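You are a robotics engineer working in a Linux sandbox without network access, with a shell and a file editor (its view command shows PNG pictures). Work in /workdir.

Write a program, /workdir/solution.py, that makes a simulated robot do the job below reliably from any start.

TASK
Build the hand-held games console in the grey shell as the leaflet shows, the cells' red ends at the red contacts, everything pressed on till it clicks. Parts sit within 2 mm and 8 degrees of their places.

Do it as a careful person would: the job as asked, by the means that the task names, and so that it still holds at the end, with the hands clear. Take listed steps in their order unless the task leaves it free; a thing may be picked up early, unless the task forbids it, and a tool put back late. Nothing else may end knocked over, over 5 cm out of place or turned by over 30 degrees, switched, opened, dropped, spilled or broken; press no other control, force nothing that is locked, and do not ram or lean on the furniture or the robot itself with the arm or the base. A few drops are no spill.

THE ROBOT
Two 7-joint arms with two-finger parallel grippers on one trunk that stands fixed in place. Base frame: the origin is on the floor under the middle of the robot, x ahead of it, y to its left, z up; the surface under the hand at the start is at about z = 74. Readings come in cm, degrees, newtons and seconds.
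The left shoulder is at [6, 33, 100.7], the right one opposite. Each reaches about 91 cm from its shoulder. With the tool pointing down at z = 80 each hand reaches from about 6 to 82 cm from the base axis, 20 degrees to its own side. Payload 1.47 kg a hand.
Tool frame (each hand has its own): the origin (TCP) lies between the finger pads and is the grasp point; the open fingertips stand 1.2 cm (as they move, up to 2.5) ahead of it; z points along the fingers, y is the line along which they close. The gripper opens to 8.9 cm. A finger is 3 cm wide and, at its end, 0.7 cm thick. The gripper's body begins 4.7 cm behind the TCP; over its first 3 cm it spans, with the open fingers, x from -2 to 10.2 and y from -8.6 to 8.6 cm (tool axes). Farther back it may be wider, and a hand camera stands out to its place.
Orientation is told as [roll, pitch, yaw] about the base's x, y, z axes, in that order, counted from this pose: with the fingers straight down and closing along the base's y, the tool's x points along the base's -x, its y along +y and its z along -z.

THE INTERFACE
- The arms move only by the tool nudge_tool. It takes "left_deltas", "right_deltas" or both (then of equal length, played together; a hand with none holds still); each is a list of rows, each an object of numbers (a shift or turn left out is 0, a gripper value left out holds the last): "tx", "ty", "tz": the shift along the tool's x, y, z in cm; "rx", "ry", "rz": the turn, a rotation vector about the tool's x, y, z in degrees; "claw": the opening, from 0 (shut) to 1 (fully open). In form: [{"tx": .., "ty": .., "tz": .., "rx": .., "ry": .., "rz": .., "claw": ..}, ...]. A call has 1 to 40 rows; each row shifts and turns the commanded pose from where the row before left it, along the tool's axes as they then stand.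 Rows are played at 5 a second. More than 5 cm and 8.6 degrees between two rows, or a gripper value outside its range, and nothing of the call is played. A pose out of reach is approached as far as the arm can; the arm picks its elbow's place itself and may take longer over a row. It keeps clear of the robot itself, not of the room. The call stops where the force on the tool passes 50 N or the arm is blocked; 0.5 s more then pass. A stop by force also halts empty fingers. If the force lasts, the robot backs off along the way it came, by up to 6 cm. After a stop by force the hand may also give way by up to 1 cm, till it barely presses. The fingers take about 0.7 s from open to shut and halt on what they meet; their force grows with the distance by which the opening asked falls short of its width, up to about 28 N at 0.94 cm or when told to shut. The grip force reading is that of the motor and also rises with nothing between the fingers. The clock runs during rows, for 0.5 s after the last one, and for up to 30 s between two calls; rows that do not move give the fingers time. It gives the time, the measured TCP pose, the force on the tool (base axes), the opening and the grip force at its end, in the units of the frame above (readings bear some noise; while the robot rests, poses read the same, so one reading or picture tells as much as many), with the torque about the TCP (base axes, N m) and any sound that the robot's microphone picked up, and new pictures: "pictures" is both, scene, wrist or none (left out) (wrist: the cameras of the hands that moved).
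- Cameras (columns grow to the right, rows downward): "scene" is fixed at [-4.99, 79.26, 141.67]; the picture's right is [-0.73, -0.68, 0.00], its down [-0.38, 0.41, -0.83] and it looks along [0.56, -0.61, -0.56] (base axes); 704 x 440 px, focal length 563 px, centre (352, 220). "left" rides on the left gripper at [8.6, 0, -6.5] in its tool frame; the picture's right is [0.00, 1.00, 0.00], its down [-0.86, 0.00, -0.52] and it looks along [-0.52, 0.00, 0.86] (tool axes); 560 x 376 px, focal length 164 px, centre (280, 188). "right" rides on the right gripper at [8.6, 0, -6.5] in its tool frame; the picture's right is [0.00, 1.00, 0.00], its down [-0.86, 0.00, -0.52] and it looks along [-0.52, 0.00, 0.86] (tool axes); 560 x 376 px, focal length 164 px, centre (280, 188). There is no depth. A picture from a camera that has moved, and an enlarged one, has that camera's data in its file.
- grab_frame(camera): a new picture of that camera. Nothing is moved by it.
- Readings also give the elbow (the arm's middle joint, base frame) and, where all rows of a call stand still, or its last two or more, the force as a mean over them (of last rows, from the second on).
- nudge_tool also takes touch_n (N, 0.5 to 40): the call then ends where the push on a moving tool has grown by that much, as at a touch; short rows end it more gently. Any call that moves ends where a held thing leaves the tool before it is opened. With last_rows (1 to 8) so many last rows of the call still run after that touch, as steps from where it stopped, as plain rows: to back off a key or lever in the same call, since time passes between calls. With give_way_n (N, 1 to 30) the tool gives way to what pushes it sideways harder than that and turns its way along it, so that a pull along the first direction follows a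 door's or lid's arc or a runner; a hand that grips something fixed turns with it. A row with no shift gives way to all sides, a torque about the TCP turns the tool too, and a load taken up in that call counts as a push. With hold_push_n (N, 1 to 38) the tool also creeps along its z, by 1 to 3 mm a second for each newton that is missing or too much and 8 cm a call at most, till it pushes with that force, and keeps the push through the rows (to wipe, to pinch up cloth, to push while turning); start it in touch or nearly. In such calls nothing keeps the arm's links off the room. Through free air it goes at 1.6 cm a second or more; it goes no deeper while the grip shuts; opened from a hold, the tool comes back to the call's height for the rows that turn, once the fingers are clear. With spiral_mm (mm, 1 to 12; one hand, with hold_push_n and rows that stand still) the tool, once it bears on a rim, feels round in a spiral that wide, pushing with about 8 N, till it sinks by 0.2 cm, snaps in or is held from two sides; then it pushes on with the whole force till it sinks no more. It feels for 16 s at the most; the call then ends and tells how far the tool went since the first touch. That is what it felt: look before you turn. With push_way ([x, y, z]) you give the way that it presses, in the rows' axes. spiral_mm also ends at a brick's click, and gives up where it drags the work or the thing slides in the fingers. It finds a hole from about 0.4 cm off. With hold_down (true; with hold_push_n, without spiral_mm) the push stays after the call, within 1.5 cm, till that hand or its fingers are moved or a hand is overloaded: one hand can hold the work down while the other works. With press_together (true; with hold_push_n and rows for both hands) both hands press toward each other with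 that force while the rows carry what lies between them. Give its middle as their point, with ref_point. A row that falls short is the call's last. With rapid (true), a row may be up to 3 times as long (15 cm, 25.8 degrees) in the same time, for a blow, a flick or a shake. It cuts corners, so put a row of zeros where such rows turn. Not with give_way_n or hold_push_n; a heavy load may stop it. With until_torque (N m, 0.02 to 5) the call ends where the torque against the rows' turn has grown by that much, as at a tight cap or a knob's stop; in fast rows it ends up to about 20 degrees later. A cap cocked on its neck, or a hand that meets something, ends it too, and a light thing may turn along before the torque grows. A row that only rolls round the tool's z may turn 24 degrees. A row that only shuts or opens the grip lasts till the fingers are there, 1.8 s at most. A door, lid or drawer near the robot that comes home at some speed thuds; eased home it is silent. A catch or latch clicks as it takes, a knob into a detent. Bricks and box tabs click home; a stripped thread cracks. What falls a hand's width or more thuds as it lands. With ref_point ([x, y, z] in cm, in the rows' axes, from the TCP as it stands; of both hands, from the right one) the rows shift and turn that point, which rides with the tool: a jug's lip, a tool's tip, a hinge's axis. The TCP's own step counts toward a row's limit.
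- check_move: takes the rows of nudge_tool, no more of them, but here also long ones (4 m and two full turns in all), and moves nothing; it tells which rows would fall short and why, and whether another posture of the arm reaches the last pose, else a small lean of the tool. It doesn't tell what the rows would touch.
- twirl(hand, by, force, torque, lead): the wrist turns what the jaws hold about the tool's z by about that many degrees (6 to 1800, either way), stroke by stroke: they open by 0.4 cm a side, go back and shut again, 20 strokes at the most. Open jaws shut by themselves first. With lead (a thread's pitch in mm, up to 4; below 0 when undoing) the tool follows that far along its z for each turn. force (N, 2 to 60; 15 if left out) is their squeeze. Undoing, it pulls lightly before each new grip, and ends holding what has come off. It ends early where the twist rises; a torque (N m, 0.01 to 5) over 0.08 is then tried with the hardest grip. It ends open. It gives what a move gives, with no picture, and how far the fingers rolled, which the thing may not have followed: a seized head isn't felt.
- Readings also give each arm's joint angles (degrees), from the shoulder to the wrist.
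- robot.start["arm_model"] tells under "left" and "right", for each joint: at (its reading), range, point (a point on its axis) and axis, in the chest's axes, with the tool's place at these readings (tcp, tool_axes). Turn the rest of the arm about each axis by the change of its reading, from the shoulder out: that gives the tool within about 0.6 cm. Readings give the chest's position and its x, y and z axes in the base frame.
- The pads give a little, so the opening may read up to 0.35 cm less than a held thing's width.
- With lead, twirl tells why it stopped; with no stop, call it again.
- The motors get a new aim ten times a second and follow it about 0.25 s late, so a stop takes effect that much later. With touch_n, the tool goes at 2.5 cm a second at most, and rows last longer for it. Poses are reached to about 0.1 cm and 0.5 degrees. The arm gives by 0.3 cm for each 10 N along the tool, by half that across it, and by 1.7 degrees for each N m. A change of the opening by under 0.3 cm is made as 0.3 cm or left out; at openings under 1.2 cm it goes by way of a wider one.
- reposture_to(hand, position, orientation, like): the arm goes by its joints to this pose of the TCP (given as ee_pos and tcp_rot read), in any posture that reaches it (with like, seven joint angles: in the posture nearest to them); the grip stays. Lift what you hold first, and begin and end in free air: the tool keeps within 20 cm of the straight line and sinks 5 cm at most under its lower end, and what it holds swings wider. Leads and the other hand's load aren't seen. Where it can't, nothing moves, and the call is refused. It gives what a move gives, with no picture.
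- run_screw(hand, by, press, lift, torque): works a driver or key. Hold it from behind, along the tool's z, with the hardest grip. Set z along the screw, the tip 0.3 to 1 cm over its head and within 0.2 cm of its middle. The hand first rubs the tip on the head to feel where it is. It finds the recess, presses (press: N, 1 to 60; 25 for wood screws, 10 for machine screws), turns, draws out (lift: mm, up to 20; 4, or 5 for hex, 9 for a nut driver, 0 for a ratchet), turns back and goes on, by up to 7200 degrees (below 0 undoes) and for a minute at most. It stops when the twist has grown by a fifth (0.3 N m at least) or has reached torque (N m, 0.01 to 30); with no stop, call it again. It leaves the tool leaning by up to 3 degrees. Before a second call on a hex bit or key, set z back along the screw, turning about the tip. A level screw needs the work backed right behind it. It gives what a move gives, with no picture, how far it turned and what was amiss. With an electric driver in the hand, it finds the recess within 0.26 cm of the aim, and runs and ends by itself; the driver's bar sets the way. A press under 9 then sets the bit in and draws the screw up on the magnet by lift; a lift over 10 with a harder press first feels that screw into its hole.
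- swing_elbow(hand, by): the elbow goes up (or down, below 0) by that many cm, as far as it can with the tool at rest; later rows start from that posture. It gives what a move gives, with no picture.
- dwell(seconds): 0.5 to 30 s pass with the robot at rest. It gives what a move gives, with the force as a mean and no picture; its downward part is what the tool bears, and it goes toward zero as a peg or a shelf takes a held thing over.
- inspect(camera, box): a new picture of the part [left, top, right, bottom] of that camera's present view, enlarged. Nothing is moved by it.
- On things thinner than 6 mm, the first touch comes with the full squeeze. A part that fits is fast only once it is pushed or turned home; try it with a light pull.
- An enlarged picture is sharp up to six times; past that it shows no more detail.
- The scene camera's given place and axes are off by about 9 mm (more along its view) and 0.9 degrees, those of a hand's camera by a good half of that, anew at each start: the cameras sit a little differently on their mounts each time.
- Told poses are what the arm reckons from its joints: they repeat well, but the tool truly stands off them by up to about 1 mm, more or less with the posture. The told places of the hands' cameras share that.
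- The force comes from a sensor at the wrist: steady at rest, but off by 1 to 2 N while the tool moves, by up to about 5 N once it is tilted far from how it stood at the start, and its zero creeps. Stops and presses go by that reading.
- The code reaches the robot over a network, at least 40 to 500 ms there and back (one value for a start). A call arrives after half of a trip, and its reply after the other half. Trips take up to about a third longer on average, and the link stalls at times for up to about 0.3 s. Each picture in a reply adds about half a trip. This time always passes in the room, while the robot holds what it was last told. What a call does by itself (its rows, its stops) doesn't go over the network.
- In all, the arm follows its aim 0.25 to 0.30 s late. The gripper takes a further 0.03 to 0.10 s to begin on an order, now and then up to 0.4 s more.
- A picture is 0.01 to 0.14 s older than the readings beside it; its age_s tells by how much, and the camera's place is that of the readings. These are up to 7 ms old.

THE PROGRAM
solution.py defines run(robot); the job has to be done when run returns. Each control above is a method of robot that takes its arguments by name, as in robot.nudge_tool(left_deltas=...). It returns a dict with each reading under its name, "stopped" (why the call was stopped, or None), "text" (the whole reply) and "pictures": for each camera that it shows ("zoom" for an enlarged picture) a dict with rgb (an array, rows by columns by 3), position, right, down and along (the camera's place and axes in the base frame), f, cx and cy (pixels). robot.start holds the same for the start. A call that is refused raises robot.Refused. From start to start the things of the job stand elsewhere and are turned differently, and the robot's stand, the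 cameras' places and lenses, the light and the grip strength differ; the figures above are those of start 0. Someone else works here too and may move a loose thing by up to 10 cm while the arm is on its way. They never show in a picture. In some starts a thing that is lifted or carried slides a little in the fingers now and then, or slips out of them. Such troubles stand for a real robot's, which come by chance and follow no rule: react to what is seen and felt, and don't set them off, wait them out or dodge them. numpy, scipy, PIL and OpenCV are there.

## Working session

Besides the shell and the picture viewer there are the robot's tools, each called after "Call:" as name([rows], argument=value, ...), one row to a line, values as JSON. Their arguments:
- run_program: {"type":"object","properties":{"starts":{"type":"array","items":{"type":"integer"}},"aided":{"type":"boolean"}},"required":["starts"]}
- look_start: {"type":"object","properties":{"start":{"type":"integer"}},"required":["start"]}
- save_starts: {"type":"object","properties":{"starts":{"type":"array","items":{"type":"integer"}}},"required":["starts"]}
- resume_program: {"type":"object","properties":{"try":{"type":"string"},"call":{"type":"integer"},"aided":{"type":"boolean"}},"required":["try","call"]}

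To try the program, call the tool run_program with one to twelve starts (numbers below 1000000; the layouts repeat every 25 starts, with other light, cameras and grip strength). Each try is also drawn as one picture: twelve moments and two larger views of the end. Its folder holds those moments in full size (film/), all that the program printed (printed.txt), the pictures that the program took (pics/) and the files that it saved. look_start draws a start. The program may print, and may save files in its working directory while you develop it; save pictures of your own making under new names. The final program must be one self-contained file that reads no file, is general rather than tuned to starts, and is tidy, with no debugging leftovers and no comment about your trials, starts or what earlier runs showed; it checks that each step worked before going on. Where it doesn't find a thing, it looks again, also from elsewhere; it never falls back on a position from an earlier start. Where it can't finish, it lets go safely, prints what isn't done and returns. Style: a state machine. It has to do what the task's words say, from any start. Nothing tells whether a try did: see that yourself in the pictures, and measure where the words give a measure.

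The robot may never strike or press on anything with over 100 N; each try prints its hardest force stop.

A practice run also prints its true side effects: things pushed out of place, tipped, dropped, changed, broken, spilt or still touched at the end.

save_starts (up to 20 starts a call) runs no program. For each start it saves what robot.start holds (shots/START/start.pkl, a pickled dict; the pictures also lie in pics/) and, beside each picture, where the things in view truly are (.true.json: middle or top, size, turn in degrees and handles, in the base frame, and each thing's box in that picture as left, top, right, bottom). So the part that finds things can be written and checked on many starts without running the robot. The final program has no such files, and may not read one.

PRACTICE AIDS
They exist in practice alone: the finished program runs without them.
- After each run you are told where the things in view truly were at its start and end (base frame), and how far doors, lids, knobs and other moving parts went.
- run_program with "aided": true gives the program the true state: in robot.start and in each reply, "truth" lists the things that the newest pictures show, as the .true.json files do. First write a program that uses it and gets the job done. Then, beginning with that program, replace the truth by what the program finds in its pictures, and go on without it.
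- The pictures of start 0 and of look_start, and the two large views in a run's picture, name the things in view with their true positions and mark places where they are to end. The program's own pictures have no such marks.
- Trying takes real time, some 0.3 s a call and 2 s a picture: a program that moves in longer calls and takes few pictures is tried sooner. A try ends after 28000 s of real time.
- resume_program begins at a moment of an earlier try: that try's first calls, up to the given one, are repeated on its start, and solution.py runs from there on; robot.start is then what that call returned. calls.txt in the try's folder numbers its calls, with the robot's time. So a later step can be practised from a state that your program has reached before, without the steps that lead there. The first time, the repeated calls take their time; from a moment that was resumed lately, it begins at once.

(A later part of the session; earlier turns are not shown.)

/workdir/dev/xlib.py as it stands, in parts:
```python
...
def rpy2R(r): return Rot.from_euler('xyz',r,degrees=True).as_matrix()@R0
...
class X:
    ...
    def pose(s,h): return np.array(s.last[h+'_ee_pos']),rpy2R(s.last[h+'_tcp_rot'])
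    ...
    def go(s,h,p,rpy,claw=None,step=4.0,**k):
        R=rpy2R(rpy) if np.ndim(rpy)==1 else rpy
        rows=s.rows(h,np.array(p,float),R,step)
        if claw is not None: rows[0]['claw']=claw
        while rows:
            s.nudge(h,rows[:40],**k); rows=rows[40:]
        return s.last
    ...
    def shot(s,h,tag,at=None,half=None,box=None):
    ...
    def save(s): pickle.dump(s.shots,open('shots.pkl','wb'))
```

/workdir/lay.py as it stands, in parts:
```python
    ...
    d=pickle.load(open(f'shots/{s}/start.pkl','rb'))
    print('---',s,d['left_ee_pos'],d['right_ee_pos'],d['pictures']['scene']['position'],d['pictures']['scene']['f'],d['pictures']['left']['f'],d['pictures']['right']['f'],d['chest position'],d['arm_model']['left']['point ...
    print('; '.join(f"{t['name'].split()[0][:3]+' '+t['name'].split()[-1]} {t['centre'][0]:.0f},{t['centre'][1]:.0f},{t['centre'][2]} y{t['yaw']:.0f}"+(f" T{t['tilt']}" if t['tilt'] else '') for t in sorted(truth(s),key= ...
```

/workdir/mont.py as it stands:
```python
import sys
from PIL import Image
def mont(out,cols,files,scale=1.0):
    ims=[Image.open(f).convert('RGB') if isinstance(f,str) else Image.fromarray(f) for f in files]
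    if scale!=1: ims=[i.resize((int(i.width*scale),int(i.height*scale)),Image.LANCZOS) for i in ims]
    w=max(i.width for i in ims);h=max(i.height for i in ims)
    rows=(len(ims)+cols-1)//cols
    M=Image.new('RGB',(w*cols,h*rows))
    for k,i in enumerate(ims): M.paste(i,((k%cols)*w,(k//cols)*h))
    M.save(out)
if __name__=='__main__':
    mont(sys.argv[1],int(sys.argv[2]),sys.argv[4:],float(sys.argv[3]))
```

View /workdir/v/a.png

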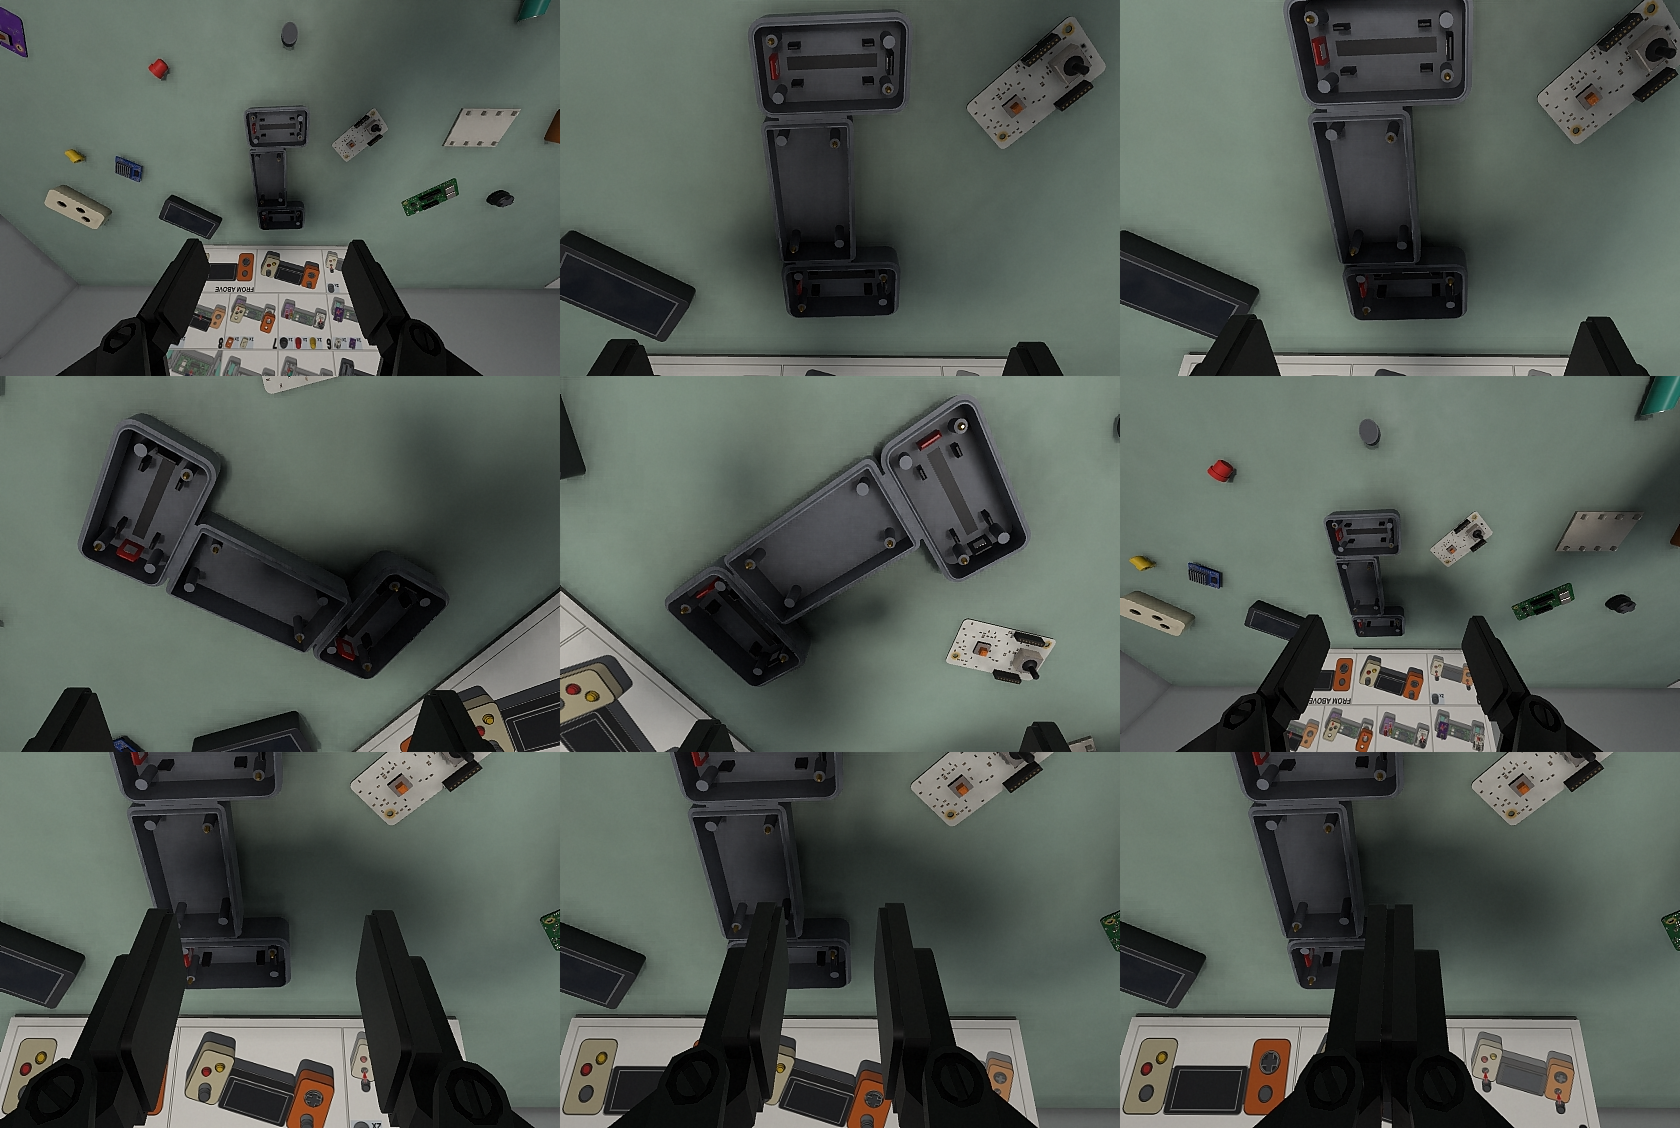

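View /workdir/v/b.png

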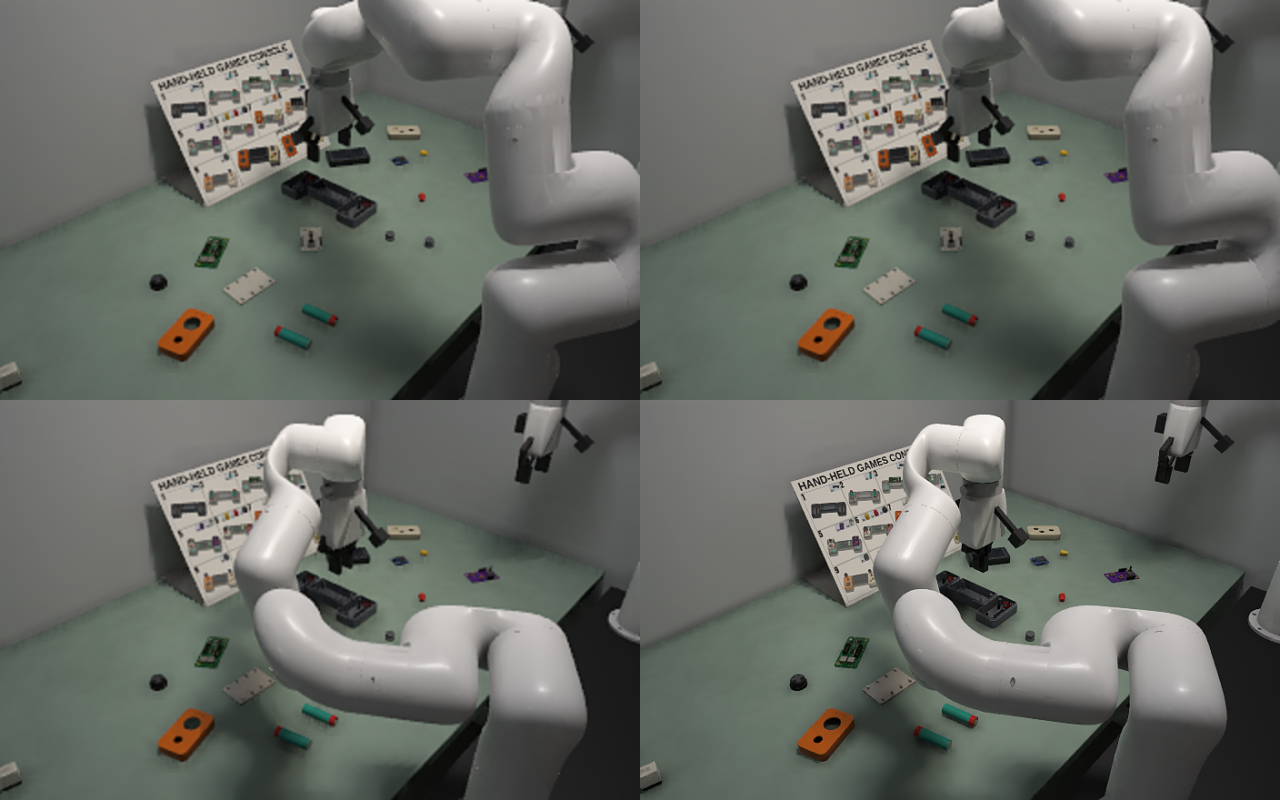

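```bash
cd /workdir; cat > dev/e2.py <<'E'
def run(robot):
    x=X(robot)
    try:
        x.go('left',[52,15,88],[0,0,40])
        def pr(tag,L): print(tag,L['time'],L['left_ee_pos'],L['left_tcp_rot'],L['left_joint angles'])
        for i in range(2): pr('dwell',robot.dwell(seconds=1))
        def n(tag,rows,**k):
            x.last=robot.nudge_tool(left_deltas=rows,**k); pr(tag,x.last)
        for i in range(10): n('ty+.02',[{'ty':0.02}])
        for i in range(6): n('ty-.05',[{'ty':-0.05}])
        for i in range(3):
            n('down',[{'tz':0.25}]*4); n('up',[{'tz':-0.25}]*4)
        for i in range(3):
            n('downT',[{'tz':0.25}]*4,touch_n=5); n('upT',[{'tz':-0.25}]*4,touch_n=5)
        for i in range(3):
            n('down+still',[{'tz':0.25}]*4+[{}]*5); n('up+still',[{'tz':-0.25}]*4+[{}]*5)
        for i in range(4): n('claw',[{'claw':0.5+0.1*i}])
        for i in range(6): n('tz.1',[{'tz':0.1}])
        for i in range(4): n('tz.001',[{'tz':0.001}])
        for i in range(4): n('rz.2',[{'rz':0.2}])
    finally: x.save()
E
cat dev/xlib.py dev/e2.py > solution.py
```

```text
(no output)
```

Call:
run_program(starts=[0])

```text
start 0: the program ran to its end; ended at 66 s after 55 calls; force stops 0; side effects: none; picture: runs/005_start0/film.png
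truly, at the start (base frame, cm): grey console shell middle [62.2, 6.1, 75.4], turned -177.0 degrees; green main board middle [67.1, 35.7, 74.4], turned 126.0 degrees; white key board middle [55.3, 18.8, 75.3], turned 46.0 degrees; purple key board middle [41.7, -28.9, 75.3], turned 150.0 degrees; teal lithium cell middle [38.4, 40.5, 74.9], turned -76.0 degrees; teal lithium cell middle [38.6, 33.7, 74.9], turned 102.0 degrees; blue computer module middle [61.0, -20.4, 74.7], turned -119.0 degrees; black direction pad middle [66.6, 48.5, 74.9], turned -106.0 degrees; red button middle [46.5, -9.5, 74.7], turned 127.0 degrees; yellow button middle [58.5, -28.2, 74.7], turned -147.0 degrees; orange grip cover middle [51.8, 52.1, 75.0], turned 19.0 degrees; cream grip cover middle [69.3, -33.7, 75.0], turned 134.0 degrees; black screen cover middle [71.8, -12.1, 75.0], turned -125.0 degrees; grey thumb cap middle [36.0, 3.3, 74.8], turned -1.0 degrees; grey thumb cap middle [43.2, 7.2, 74.8], turned -162.0 degrees; cream cell rest middle [53.8, 37.0, 74.5], turned -90.0 degrees
truly, at the end (base frame, cm): grey console shell middle [62.2, 6.1, 75.4], turned -177.0 degrees; green main board middle [67.1, 35.7, 74.4], turned 126.0 degrees; white key board middle [55.3, 18.8, 75.3], turned 46.0 degrees; purple key board middle [41.7, -28.9, 75.3], turned 150.0 degrees; teal lithium cell middle [38.4, 40.5, 74.9], turned -76.0 degrees; teal lithium cell middle [38.6, 33.7, 74.9], turned 102.0 degrees; blue computer module middle [61.0, -20.4, 74.7], turned -119.0 degrees; black direction pad middle [66.6, 48.5, 74.9], turned -106.0 degrees; red button middle [46.5, -9.5, 74.7], turned 127.0 degrees; yellow button middle [58.5, -28.2, 74.7], turned -147.0 degrees; orange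 grip cover middle [51.8, 52.1, 75.0], turned 19.0 degrees; cream grip cover middle [69.3, -33.7, 75.0], turned 134.0 degrees; black screen cover middle [71.8, -12.1, 75.0], turned -125.0 degrees; grey thumb cap middle [36.0, 3.3, 74.8], turned -1.0 degrees; grey thumb cap middle [43.2, 7.2, 74.8], turned -162.0 degrees; cream cell rest middle [53.8, 37.0, 74.5], turned -90.0 degrees
-0.2, 0.2, 40.0] [34.0, 11.8, -13.2, 119.8, 3.9, 48.8, -121.5]
upT 35.3 [52.07, 14.95, 87.98] [-0.2, 0.2, 40.0] [34.0, 10.8, -13.2, 119.1, 3.5, 50.3, -121.2]
down+still 37.7 [52.06, 14.94, 86.98] [-0.2, 0.2, 40.0] [33.8, 11.7, -13.0, 119.7, 3.8, 48.8, -121.4]
up+still 40.1 [52.04, 14.93, 87.95] [-0.2, 0.2, 40.0] [33.8, 10.8, -13.0, 119.1, 3.5, 50.3, -121.1]
down+still 42.5 [52.07, 14.94, 86.99] [-0.2, 0.2, 40.0] [33.6, 11.7, -12.8, 119.7, 3.8, 48.8, -121.4]
up+still 45.0 [52.02, 14.93, 87.93] [-0.2, 0.2, 40.0] [33.6, 10.8, -12.8, 119.2, 3.4, 50.3, -121.1]
down+still 47.4 [52.07, 14.93, 86.99] [-0.2, 0.2, 40.0] [33.4, 11.7, -12.6, 119.7, 3.7, 48.8, -121.3]
up+still 49.8 [52.04, 14.92, 87.95] [-0.2, 0.2, 40.0] [33.4, 10.8, -12.6, 119.1, 3.4, 50.3, -121.1]
claw 51.0 [52.04, 14.92, 87.95] [-0.2, 0.2, 40.0] [33.4, 10.8, -12.6, 119.1, 3.4, 50.3, -121.1]
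claw 52.0 [52.04, 14.92, 87.95] [-0.2, 0.2, 40.0] [33.4, 10.8, -12.6, 119.1, 3.4, 50.3, -121.1]
claw 53.0 [52.04, 14.92, 87.95] [-0.2, 0.2, 40.0] [33.4, 10.8, -12.6, 119.1, 3.4, 50.3, -121.1]
claw 54.1 [52.04, 14.92, 87.95] [-0.2, 0.2, 40.0] [33.4, 10.8, -12.6, 119.1, 3.4, 50.3, -121.1]
tz.1 54.9 [52.05, 14.92, 87.85] [-0.2, 0.2, 40.0] [33.4, 10.9, -12.5, 119.2, 3.4, 50.2, -121.1]
tz.1 55.7 [52.02, 14.93, 87.75] [-0.2, 0.2, 40.0] [33.4, 11.0, -12.5, 119.3, 3.5, 50.0, -121.1]
tz.1 56.5 [52.01, 14.93, 87.64] [-0.2, 0.2, 40.0] [33.4, 11.1, -12.5, 119.3, 3.5, 49.8, -121.1]
tz.1 57.4 [52.03, 14.94, 87.56] [-0.2, 0.2, 40.0] [33.3, 11.2, -12.5, 119.4, 3.5, 49.7, -121.2]
tz.1 58.2 [52.03, 14.92, 87.43] [-0.2, 0.2, 40.0] [33.3, 11.3, -12.5, 119.5, 3.5, 49.5, -121.2]
tz.1 59.0 [52.03, 14.93, 87.33] [-0.2, 0.2, 40.0] [33.3, 11.4, -12.4, 119.6, 3.6, 49.3, -121.2]
tz.001 59.8 [52.05, 14.92, 87.37] [-0.2, 0.2, 40.0] [33.3, 11.3, -12.4, 119.5, 3.6, 49.4, -121.2]
tz.001 60.6 [52.05, 14.92, 87.36] [-0.2, 0.2, 40.0] [33.3, 11.3, -12.4, 119.5, 3.6, 49.4, -121.2]
tz.001 61.5 [52.05, 14.92, 87.36] [-0.2, 0.2, 40.0] [33.3, 11.3, -12.4, 119.5, 3.6, 49.4, -121.2]
tz.001 62.3 [52.05, 14.92, 87.36] [-0.2, 0.2, 40.0] [33.3, 11.3, -12.4, 119.5, 3.6, 49.4, -121.2]
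rz.2 63.1 [52.05, 14.92, 87.36] [-0.2, 0.2, 40.0] [33.3, 11.3, -12.4, 119.5, 3.6, 49.4, -121.2]
rz.2 63.9 [52.04, 14.92, 87.36] [-0.2, 0.2, 39.5] [33.2, 11.3, -12.4, 119.5, 3.5, 49.4, -121.7]
rz.2 64.7 [52.05, 14.92, 87.36] [-0.2, 0.2, 39.5] [33.2, 11.3, -12.4, 119.5, 3.5, 49.4, -121.7]
rz.2 65.5 [52.05, 14.92, 87.36] [-0.2, 0.2, 39.5] [33.2, 11.3, -12.4, 119.5, 3.5, 49.4, -121.7]
```

```bash
cd /workdir; R=$(ls -d runs/* | tail -1); head -40 $R/printed.txt | cut -c1-200
```

```text
t1.9 left [52.08, 15.03, 87.95] [-0.1, 0.2, 40.2] F [0.1, -0.8, 0.0] gap 8.89 0.0 J [35.1, 10.9, -14.5, 119.1, 3.9, 50.4, -121.4] stop None {} rt2.6
dwell 3.4 [52.02, 15.04, 87.92] [-0.2, 0.2, 40.0] [35.1, 10.8, -14.5, 119.3, 3.8, 50.2, -121.5]
dwell 5.0 [52.02, 15.04, 87.92] [-0.2, 0.2, 40.0] [35.1, 10.8, -14.5, 119.3, 3.8, 50.2, -121.5]
ty+.02 5.8 [52.02, 15.04, 87.92] [-0.2, 0.2, 40.0] [35.1, 10.8, -14.5, 119.3, 3.8, 50.2, -121.5]
ty+.02 6.6 [52.02, 15.04, 87.92] [-0.2, 0.2, 40.0] [35.1, 10.8, -14.5, 119.3, 3.8, 50.2, -121.5]
ty+.02 7.4 [52.02, 15.04, 87.92] [-0.2, 0.2, 40.0] [35.1, 10.8, -14.5, 119.3, 3.8, 50.2, -121.5]
ty+.02 8.3 [52.02, 15.04, 87.92] [-0.2, 0.2, 40.0] [35.1, 10.8, -14.5, 119.3, 3.8, 50.2, -121.5]
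ty+.02 9.1 [51.94, 15.1, 87.93] [-0.2, 0.2, 40.0] [35.1, 10.6, -14.5, 119.5, 3.8, 50.2, -121.5]
ty+.02 9.9 [51.94, 15.1, 87.93] [-0.2, 0.2, 40.0] [35.1, 10.6, -14.5, 119.5, 3.8, 50.2, -121.5]
ty+.02 10.7 [51.94, 15.1, 87.93] [-0.2, 0.2, 40.0] [35.1, 10.6, -14.5, 119.5, 3.8, 50.2, -121.5]
ty+.02 11.5 [51.94, 15.1, 87.93] [-0.2, 0.2, 40.0] [35.1, 10.6, -14.5, 119.5, 3.8, 50.2, -121.5]
ty+.02 12.4 [51.88, 15.19, 87.93] [-0.2, 0.2, 40.0] [35.1, 10.5, -14.5, 119.7, 3.8, 50.1, -121.5]
ty+.02 13.2 [51.88, 15.18, 87.93] [-0.2, 0.2, 40.0] [35.1, 10.5, -14.5, 119.7, 3.8, 50.1, -121.5]
ty-.05 14.0 [51.88, 15.18, 87.93] [-0.2, 0.2, 40.0] [35.1, 10.5, -14.5, 119.7, 3.8, 50.1, -121.5]
ty-.05 14.8 [51.92, 15.09, 87.94] [-0.2, 0.2, 40.0] [35.1, 10.6, -14.5, 119.5, 3.8, 50.2, -121.5]
ty-.05 15.6 [51.92, 15.1, 87.94] [-0.2, 0.2, 40.0] [35.1, 10.6, -14.5, 119.5, 3.8, 50.2, -121.5]
ty-.05 16.5 [52.01, 15.04, 87.9] [-0.2, 0.2, 40.0] [35.1, 10.8, -14.4, 119.3, 3.8, 50.2, -121.5]
ty-.05 17.3 [52.01, 15.05, 87.9] [-0.2, 0.2, 40.0] [35.1, 10.8, -14.4, 119.3, 3.8, 50.2, -121.5]
ty-.05 18.1 [52.08, 14.94, 87.92] [-0.2, 0.2, 40.0] [35.1, 11.0, -14.4, 119.1, 3.9, 50.3, -121.5]
down 19.5 [52.02, 14.92, 86.9] [-0.2, 0.2, 40.0] [35.0, 11.8, -14.2, 119.8, 4.2, 48.8, -121.6]
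up 20.9 [52.03, 14.95, 87.91] [-0.2, 0.2, 40.0] [35.0, 10.9, -14.2, 119.2, 3.8, 50.3, -121.4]
down 22.4 [52.05, 14.91, 86.94] [-0.2, 0.2, 40.0] [34.8, 11.9, -14.0, 119.7, 4.1, 48.8, -121.6]
up 23.8 [52.06, 14.92, 87.99] [-0.2, 0.2, 40.0] [34.8, 10.9, -14.0, 119.1, 3.7, 50.3, -121.3]
down 25.2 [52.05, 14.91, 86.94] [-0.2, 0.2, 40.0] [34.6, 11.8, -13.8, 119.7, 4.1, 48.8, -121.6]
up 26.6 [52.07, 14.91, 87.95] [-0.2, 0.2, 40.0] [34.6, 10.9, -13.8, 119.2, 3.7, 50.2, -121.3]
downT 28.1 [52.05, 14.91, 86.96] [-0.2, 0.2, 40.0] [34.4, 11.8, -13.6, 119.7, 4.0, 48.8, -121.5]
upT 29.5 [52.06, 14.95, 87.97] [-0.2, 0.2, 40.0] [34.4, 10.8, -13.6, 119.1, 3.6, 50.3, -121.3]
downT 31.0 [52.03, 14.93, 86.98] [-0.2, 0.2, 40.0] [34.2, 11.8, -13.4, 119.7, 4.0, 48.9, -121.5]
upT 32.4 [52.04, 14.93, 87.99] [-0.2, 0.2, 40.0] [34.2, 10.8, -13.4, 119.2, 3.6, 50.3, -121.2]
downT 33.9 [52.03, 14.95, 86.96] [-0.2, 0.2, 40.0] [34.0, 11.8, -13.2, 119.8, 3.9, 48.8, -121.5]
upT 35.3 [52.07, 14.95, 87.98] [-0.2, 0.2, 40.0] [34.0, 10.8, -13.2, 119.1, 3.5, 50.3, -121.2]
down+still 37.7 [52.06, 14.94, 86.98] [-0.2, 0.2, 40.0] [33.8, 11.7, -13.0, 119.7, 3.8, 48.8, -121.4]
up+still 40.1 [52.04, 14.93, 87.95] [-0.2, 0.2, 40.0] [33.8, 10.8, -13.0, 119.1, 3.5, 50.3, -121.1]
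down+still 42.5 [52.07, 14.94, 86.99] [-0.2, 0.2, 40.0] [33.6, 11.7, -12.8, 119.7, 3.8, 48.8, -121.4]
up+still 45.0 [52.02, 14.93, 87.93] [-0.2, 0.2, 40.0] [33.6, 10.8, -12.8, 119.2, 3.4, 50.3, -121.1]
down+still 47.4 [52.07, 14.93, 86.99] [-0.2, 0.2, 40.0] [33.4, 11.7, -12.6, 119.7, 3.7, 48.8, -121.3]
up+still 49.8 [52.04, 14.92, 87.95] [-0.2, 0.2, 40.0] [33.4, 10.8, -12.6, 119.1, 3.4, 50.3, -121.1]
claw 51.0 [52.04, 14.92, 87.95] [-0.2, 0.2, 40.0] [33.4, 10.8, -12.6, 119.1, 3.4, 50.3, -121.1]
claw 52.0 [52.04, 14.92, 87.95] [-0.2, 0.2, 40.0] [33.4, 10.8, -12.6, 119.1, 3.4, 50.3, -121.1]
claw 53.0 [52.04, 14.92, 87.95] [-0.2, 0.2, 40.0] [33.4, 10.8, -12.6, 119.1, 3.4, 50.3, -121.1]
```

```bash
cd /workdir
cat > ortho.py <<'E'
import numpy as np,cv2,pickle
from mont import mont
def proj(P,X):
    v=X-P['position']; z=v@P['along']
    return np.stack([P['cx']+P['f']*(v@P['right'])/z,P['cy']+P['f']*(v@P['down'])/z],-1),z
def ortho(P,x0,x1,y0,y1,res,z=74):
    xs=np.arange(x1,x0,-res);ys=np.arange(y1,y0,-res)
    X=np.stack([*np.meshgrid(xs,ys,indexing='ij'),np.full((len(xs),len(ys)),z)],-1)
    uv,d=proj(P,X); uv[d<0]=-9
    return cv2.remap(P['rgb'],(uv[...,0]-.5).astype('f'),(uv[...,1]-.5).astype('f'),cv2.INTER_LINEAR)
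if __name__=='__main__':
  ims=[]
  for s in range(12):
    d=pickle.load(open(f'shots/{s}/start.pkl','rb'))
    im=ortho(d['pictures']['right'],10,110,-70,100,0.3)
    im2=ortho(d['pictures']['left'],10,110,-70,100,0.3)
    k=int((100-0)/0.3); im[:,:k]=im2[:,:k]
    for y in range(-60,100,20):
        u=int((100-y)/.3); cv2.line(im,(u,0),(u,8),(255,255,0)); cv2.putText(im,str(y),(u-8,20),0,.35,(255,255,0))
    for x in range(20,110,10):
        u=int((110-x)/.3); cv2.line(im,(555,u),(567,u),(255,255,0)); cv2.putText(im,str(x),(535,u+4),0,.35,(255,255,0))
    ims.append(im)
  mont('v/a.png',3,ims)
E
python3 ortho.py
```

```text
(no output)
```

View /workdir/v/a.png

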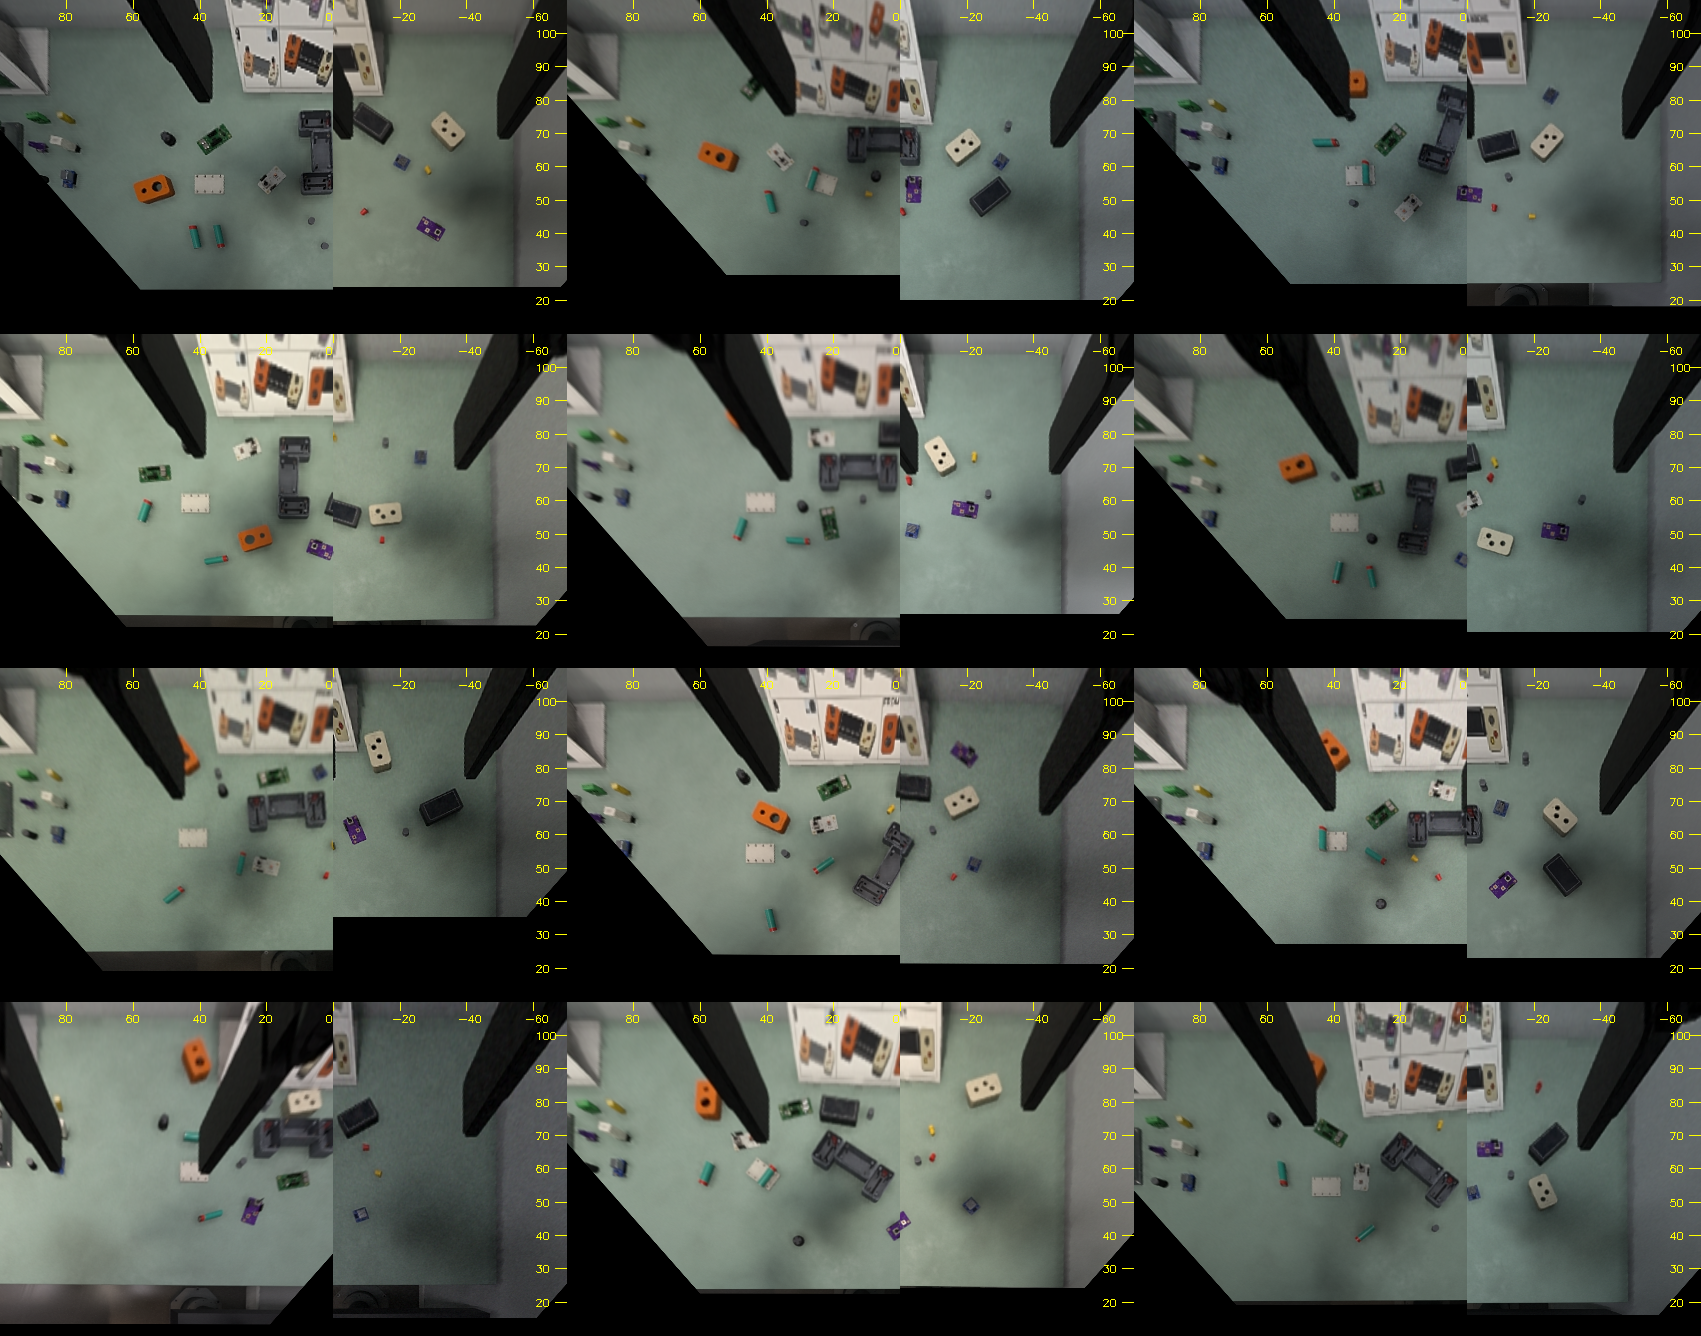

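```bash
cd /workdir
cat > dev/kin.py <<'E'
class Chain:
    def __init__(self, model, chest):
        self.zero = np.radians(model['at'])
        self.points = np.array(model['point']) + chest
        self.axes = np.array(model['axis']) / np.linalg.norm(model['axis'], axis=1)[:, None]
        self.home = np.eye(4)
        self.home[:3, :3] = Rot.from_matrix(np.array(model['tool_axes']).T).as_matrix()
        self.home[:3, 3] = np.array(model['tcp']) + chest
        self.sense = np.sign(self.axes[0, 2])
        self.K=[np.array([[0,-a[2],a[1]],[a[2],0,-a[0]],[-a[1],a[0],0]]) for a in self.axes]
    def forward(self, q):
        R, t = np.eye(3), np.zeros(3)
        points, axes = [], []
        for p, a, K, d in zip(self.points, self.axes, self.K, np.radians(q) - self.zero):
            points.append(R @ p + t); axes.append(R @ a)
            S = np.eye(3) + math.sin(d) * K + (1 - math.cos(d)) * K @ K
            t = t + R @ (p - S @ p); R = R @ S
        T = np.eye(4); T[:3,:3]=R; T[:3,3]=t
        return T @ self.home, np.array(points), np.array(axes)
    def solve(self, p, R, swivel=0.0):
        d = p - self.points[0]
        az = math.degrees(math.atan2(d[1], d[0]))
        yaw = math.degrees(math.atan2(-R[1, 0], -R[0, 0]))
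        q = np.array([self.sense * az, 25, swivel, 90, 0, 65, -self.sense * (yaw - az) - 180.])
        free = [0, 1, 3, 4, 5, 6]
        for _ in range(40):
            T, P, A = self.forward(q)
            e = np.r_[p - T[:3, 3], 20 * Rot.from_matrix(R @ T[:3, :3].T).as_rotvec()]
            if np.abs(e).max() < 0.02:
                q[6] = (q[6] + 180) % 360 - 180
                return q
            J = np.c_[np.cross(A, T[:3, 3] - P), 20 * A].T[:, free]
            step = np.degrees(np.linalg.solve(J.T @ J + 0.5 * np.eye(6), J.T @ e))
            q[free] += step * min(1, 25 / np.abs(step).max())
        return None
E
cat > t.py <<'E'
exec(open('dev/xlib.py').read()); exec(open('dev/kin.py').read())
d=pickle.load(open('shots/0/start.pkl','rb'))
np.set_printoptions(precision=1,suppress=True)
for h,y in (('left',33),('right',-33)):
    c=Chain(d['arm_model'][h],np.array(d['chest position']))
    print(d['arm_model'][h]['range'])
    for x in (25,30,40,50,60,70,74,76,77,78,78.4):
        t=time.time(); q=c.solve(np.array([x,y,76.]),rpy2R([0,0,90])); print(x,q,'%.3f'%(time.time()-t), None if q is None else c.forward(q)[1][3])
    print(c.solve(np.array([50,y,76.]),rpy2R([0,50,90])),c.solve(np.array([50,y,76.]),rpy2R([0,50,170])),c.solve(np.array([50,y,76.]),rpy2R([0,50,10])))
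E
python3 t.py
cat > dev/e3.py <<'E'
def run(robot):
    x=X(robot)
    C={h:Chain(robot.start['arm_model'][h],np.array(robot.start['chest position'])) for h in ('left','right')}
    T={}
    for t in robot.start['truth']: T.setdefault(t['name'],t)
    def post(h,p,yaw):
        R=rpy2R([0,0,yaw]); q=C[h].solve(np.array(p,float),R)
        if q is None or abs(q[6])>170 or q[3]<35: return False
        t=time.time()
        try: x.last=robot.reposture_to(hand=h,position=[float(v) for v in p],orientation=[0,0,float(yaw)],like=[float(v) for v in q])
        except robot.Refused as e: print('refused',e); return False
        print('post',np.round(p,1),yaw,np.round(q),x.last['time'],x.last[h+'_ee_pos'],x.last[h+'_tcp_rot'],x.last[h+'_joint angles'],x.last['stopped'],'%.1f'%(time.time()-t))
        robot.dwell(seconds=0.5) if False else None
        return True
    def view(h,name,c,yaw,back,z,half):
        R=rpy2R([0,0,yaw]); p=np.array([c[0],c[1],z])+R[:,0]*back
        if p[0]-10*math.cos(math.radians(yaw))>79 and -20<p[1]<36: return
        if h=='right' and p[1]-10*math.sin(math.radians(yaw))<-44: return
        if post(h,p,yaw): x.shot(h,name,c,half)
    try:
        post('right',[40,-28,100],-20)
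        S=np.array(T['grey console shell']['centre']); S[2]=76.5
        for dx,yaws in ((-8.5,[20,110,200,290]),(0,[290,200,110,20]),(8,[20,100,290])):
            for i,yaw in enumerate(yaws):
                view('left','shell',S+[dx,0,0],yaw,-8.6 if i==0 else 0,84,5.5)
        view('left','shell',S+[-8.5,0,-1],280,7,81,4.5)
        view('left','shell',S+[-8.5,0,-1],100,7,81,4.5)
        view('left','shell',S+[-8.5,0,-1],10,7,81,4.5)
        post('left',[55,20,92],60)
        for h,name,half in (('left','white key board',4.6),('left','green main board',5),('left','black direction pad',2.5),('left','orange grip cover',5.3),('left','cream cell rest',5),('left','teal lithium cell',3.8),('left','grey thumb cap',2),('left','red button',2),('park','',0),
                       ('right','purple key board',4.6),('right','blue computer module',3),('right','yellow button',2),('right','cream grip cover',5.3),('right','black screen cover',6)):
            if h=='park':
                post('left',[46,-10,95],60); post('left',[35,45,100],60); continue
            c=np.array(T[name]['centre']); sg=1 if h=='left' else -1
            az=math.degrees(math.atan2(c[1]-33*sg,c[0]-6))
            for k,(a,back,z) in enumerate(((60,-8.6,82),(60,6,80.5),(150,1,81),(240,3,80.5),(330,1,81))):
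                view(h,name,c,az+sg*a,back,z,half)
            p=x.pose(h)[0]; post(h,[p[0],p[1],88],az+sg*330)
    finally: x.save()
E
cat dev/xlib.py dev/kin.py dev/e3.py > solution.py
```

```text
[[-175.0, 175.0], [-116.0, 118.0], [-175.0, 175.0], [-3.0, 181.0], [-175.0, 175.0], [-95.0, 178.0], [-175.0, 175.0]]
25 [  0.  -28.8   0.  185.   -0.   23.8 -89.9] 0.003 [ -3.5  33.  128.9]
30 [  0.  -14.7   0.  175.1  -0.   19.6 -90. ] 0.002 [  3.6  33.  130.4]
40 [  0.    2.7   0.  155.7  -0.   21.5 -90. ] 0.002 [ 12.6  33.  129.7]
50 [  0.   16.7   0.  135.2  -0.   28.1 -90. ] 0.002 [ 19.4  33.  127.2]
60 [  0.   30.7   0.  112.   -0.   37.4 -90. ] 0.001 [ 25.5  33.  123.2]
70 [  0.   47.4   0.   82.3  -0.   50.2 -90. ] 0.001 [ 31.1  33.  116.6]
74 [  0.   56.5   0.   65.9  -0.   57.6 -90. ] 0.001 [ 33.3  33.  112.5]
76 [  0.   62.6   0.   54.7  -0.   62.7 -90. ] 0.001 [ 34.4  33.  109.5]
77 [  0.   66.5   0.   47.5  -0.   66.  -90. ] 0.002 [ 35.   33.  107.5]
78 [  0.   72.3   0.   36.8  -0.   70.9 -90. ] 0.002 [ 35.5  33.  104.6]
78.4 [  0.   76.7   0.   28.7  -0.   74.5 -90. ] 0.002 [ 35.7  33.  102.3]
[ -20.1   30.8    0.   120.5   53.1   64.1 -149.8] [ -9.5  36.3   0.  157.8 -16.6 -63.4  -5.2] [  -3.1   53.5    0.    76.8    5.4   99.4 -174.7]
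[[-175.0, 175.0], [-116.0, 118.0], [-175.0, 175.0], [-3.0, 181.0], [-175.0, 175.0], [-95.0, 178.0], [-175.0, 175.0]]
25 [ -0.1 -28.7   0.  185.    0.   23.7  89.9] 0.002 [ -3.5 -33.  128.9]
30 [ -0.1 -14.7   0.  175.2   0.   19.5  89.9] 0.002 [  3.6 -33.  130.4]
40 [ -0.    2.8   0.  155.8   0.   21.5  90. ] 0.002 [ 12.6 -33.  129.7]
50 [ -0.   16.7   0.  135.2   0.   28.1  90. ] 0.001 [ 19.4 -33.  127.2]
60 [ -0.   30.7   0.  112.   -0.   37.3  90. ] 0.001 [ 25.5 -33.  123.2]
70 [-0.  47.4  0.  82.3 -0.  50.2 90. ] 0.001 [ 31.1 -33.  116.6]
74 [-0.  56.5  0.  65.9 -0.  57.6 90. ] 0.001 [ 33.3 -33.  112.5]
76 [-0.  62.6  0.  54.7 -0.  62.7 90. ] 0.002 [ 34.4 -33.  109.5]
77 [-0.  66.6  0.  47.5 -0.  66.  90. ] 0.001 [ 35.  -33.  107.5]
78 [-0.  72.3  0.  36.8 -0.  70.9 90. ] 0.002 [ 35.5 -33.  104.6]
78.4 [-0.  76.7  0.  28.7 -0.  74.6 90. ] 0.002 [ 35.7 -33.  102.3]
[ 20.   30.8   0.  120.5 -53.1  64.1 149.8] [  9.5  36.4   0.  157.7  16.6 -63.4   5.2] [  3.1  53.5   0.   76.9  -5.4  99.4 174.7]
```

Call:
run_program(starts=[0], aided=true)

```text
start 0: the program ran to its end; ended at 253 s after 165 calls; force stops 0; side effects: none; picture: runs/006_start0/film.png
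truly, at the start (base frame, cm): grey console shell middle [62.2, 6.1, 75.4], turned -177.0 degrees; green main board middle [67.1, 35.7, 74.4], turned 126.0 degrees; white key board middle [55.3, 18.8, 75.3], turned 46.0 degrees; purple key board middle [41.7, -28.9, 75.3], turned 150.0 degrees; teal lithium cell middle [38.4, 40.5, 74.9], turned -76.0 degrees; teal lithium cell middle [38.6, 33.7, 74.9], turned 102.0 degrees; blue computer module middle [61.0, -20.4, 74.7], turned -119.0 degrees; black direction pad middle [66.6, 48.5, 74.9], turned -106.0 degrees; red button middle [46.5, -9.5, 74.7], turned 127.0 degrees; yellow button middle [58.5, -28.2, 74.7], turned -147.0 degrees; orange grip cover middle [51.8, 52.1, 75.0], turned 19.0 degrees; cream grip cover middle [69.3, -33.7, 75.0], turned 134.0 degrees; black screen cover middle [71.8, -12.1, 75.0], turned -125.0 degrees; grey thumb cap middle [36.0, 3.3, 74.8], turned -1.0 degrees; grey thumb cap middle [43.2, 7.2, 74.8], turned -162.0 degrees; cream cell rest middle [53.8, 37.0, 74.5], turned -90.0 degrees
truly, at the end (base frame, cm): grey console shell middle [62.2, 6.1, 75.4], turned -177.0 degrees; green main board middle [67.1, 35.7, 74.4], turned 126.0 degrees; white key board middle [55.3, 18.8, 75.3], turned 46.0 degrees; purple key board middle [41.7, -28.9, 75.3], turned 150.0 degrees; teal lithium cell middle [38.4, 40.5, 74.9], turned -76.0 degrees; teal lithium cell middle [38.6, 33.7, 74.9], turned 102.0 degrees; blue computer module middle [61.0, -20.4, 74.7], turned -119.0 degrees; black direction pad middle [66.6, 48.5, 74.9], turned -106.0 degrees; red button middle [46.5, -9.5, 74.7], turned 127.0 degrees; yellow button middle [58.5, -28.2, 74.7], turned -147.0 degrees; orange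 grip cover middle [51.8, 52.1, 75.0], turned 19.0 degrees; cream grip cover middle [69.3, -33.7, 75.0], turned 134.0 degrees; black screen cover middle [71.8, -12.1, 75.0], turned -125.0 degrees; grey thumb cap middle [36.0, 3.3, 74.8], turned -1.0 degrees; grey thumb cap middle [43.2, 7.2, 74.8], turned -162.0 degrees; leaflet middle [90.3, 6.0, 87.3], turned -90.0 degrees
 -144.77605240373157 [  6.  24.   0. 112.  -0.  43. -29.] 217.4 [59.33, -27.57, 80.98] [-0.2, -0.1, -144.9] [5.6, 24.5, 0.2, 112.1, 0.0, 43.7, -29.3] None 2.6
shot 65 yellow button 982.2 rt0.7
post [ 60.2 -30.7  80.5] -234.77605240373157 [  2.  26.   0. 111.  -0.  43.  57.] 220.0 [60.19, -30.65, 80.51] [-0.1, -0.1, 125.3] [3.0, 25.9, -0.6, 110.8, 0.6, 43.3, 56.7] None 2.5
shot 66 yellow button 982.2 rt0.7
post [ 57.7 -28.8  81. ] -324.77605240373157 [  5.  22.   0. 117.  -0.  42. 149.] 222.7 [57.68, -28.8, 81.0] [-0.2, 0.0, 35.2] [5.2, 21.5, -0.5, 116.8, 0.0, 41.6, 149.5] None 3.8
shot 67 yellow button 981.5 rt0.7
post [ 57.7 -28.8  88. ] -324.77605240373157 [  5.  15.   0. 113.   0.  52. 149.] 224.0 [57.69, -28.8, 88.02] [-0.2, -0.1, 35.3] [5.6, 14.6, -1.0, 113.6, 0.1, 51.7, 149.4] None 1.6
post [ 73.5 -41.2  82. ] -60.633576791324415 [  -7.   52.    0.   64.   -0.   64. -126.] 230.2 [73.49, -41.17, 82.0] [-0.1, 0.0, -60.6] [-8.1, 51.7, 2.1, 64.3, -2.0, 64.1, -125.3] None 7.0
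shot 68 cream grip cover 411.2 rt1.1
post [ 66.4 -28.5  80.5] -60.633576791324415 [   4.   36.    0.   93.   -0.   50. -115.] 231.6 [66.37, -28.48, 80.52] [-0.1, -0.2, -60.7] [3.1, 36.5, 1.5, 93.3, -1.4, 50.3, -114.1] None 1.4
shot 69 cream grip cover 632.0 rt0.7
post [ 70.2 -33.2  81. ] -150.63357679132443 [ -0.  43.   0.  81.  -0.  56. -30.] 234.2 [70.24, -33.21, 81.0] [-0.2, -0.2, -150.5] [-0.3, 43.5, 0.1, 80.3, 0.0, 56.4, -29.6] None 2.9
shot 70 cream grip cover 556.2 rt0.7
post [ 68.4 -34.2  81. ] -330.6335767913244 [ -1.  40.   0.  87.  -0.  53. 150.] 238.6 [68.45, -34.21, 80.97] [-0.1, 0.0, 29.4] [-1.6, 39.6, 0.7, 87.1, -0.6, 53.2, 149.9] None 4.5
shot 71 cream grip cover 554.2 rt0.7
post [ 68.4 -34.2  88. ] -330.6335767913244 [ -1.  35.   0.  83.  -0.  62. 150.] 239.7 [68.45, -34.18, 88.07] [-0.2, -0.2, 29.5] [-1.1, 34.4, 0.1, 83.5, -0.1, 61.8, 149.6] None 1.3
post [67.4 -8.1 80.5] -42.37863330548644 [  22.   48.    0.   73.   -0.   59. -116.] 245.7 [67.35, -8.07, 80.51] [-0.1, -0.1, -42.2] [20.9, 48.2, 1.8, 73.0, -1.7, 58.9, -114.7] None 6.3
shot 72 black screen cover 558.2 rt1.0
post [ 71.1 -12.8  81. ] -312.37863330548646 [ 17.  53.   0.  64.  -0.  63. 150.] 251.7 [71.16, -12.83, 80.98] [0.0, -0.1, 47.7] [18.5, 52.9, -2.2, 63.9, 2.0, 63.1, 148.5] None 7.4
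shot 73 black screen cover 489.5 rt0.7
post [ 71.2 -12.8  88. ] -312.37863330548646 [ 17.  49.   0.  59.  -0.  72. 150.] 252.8 [71.14, -12.86, 88.05] [-0.1, -0.2, 47.7] [18.7, 49.0, -2.8, 59.0, 2.2, 71.8, 148.5] None 1.5
```

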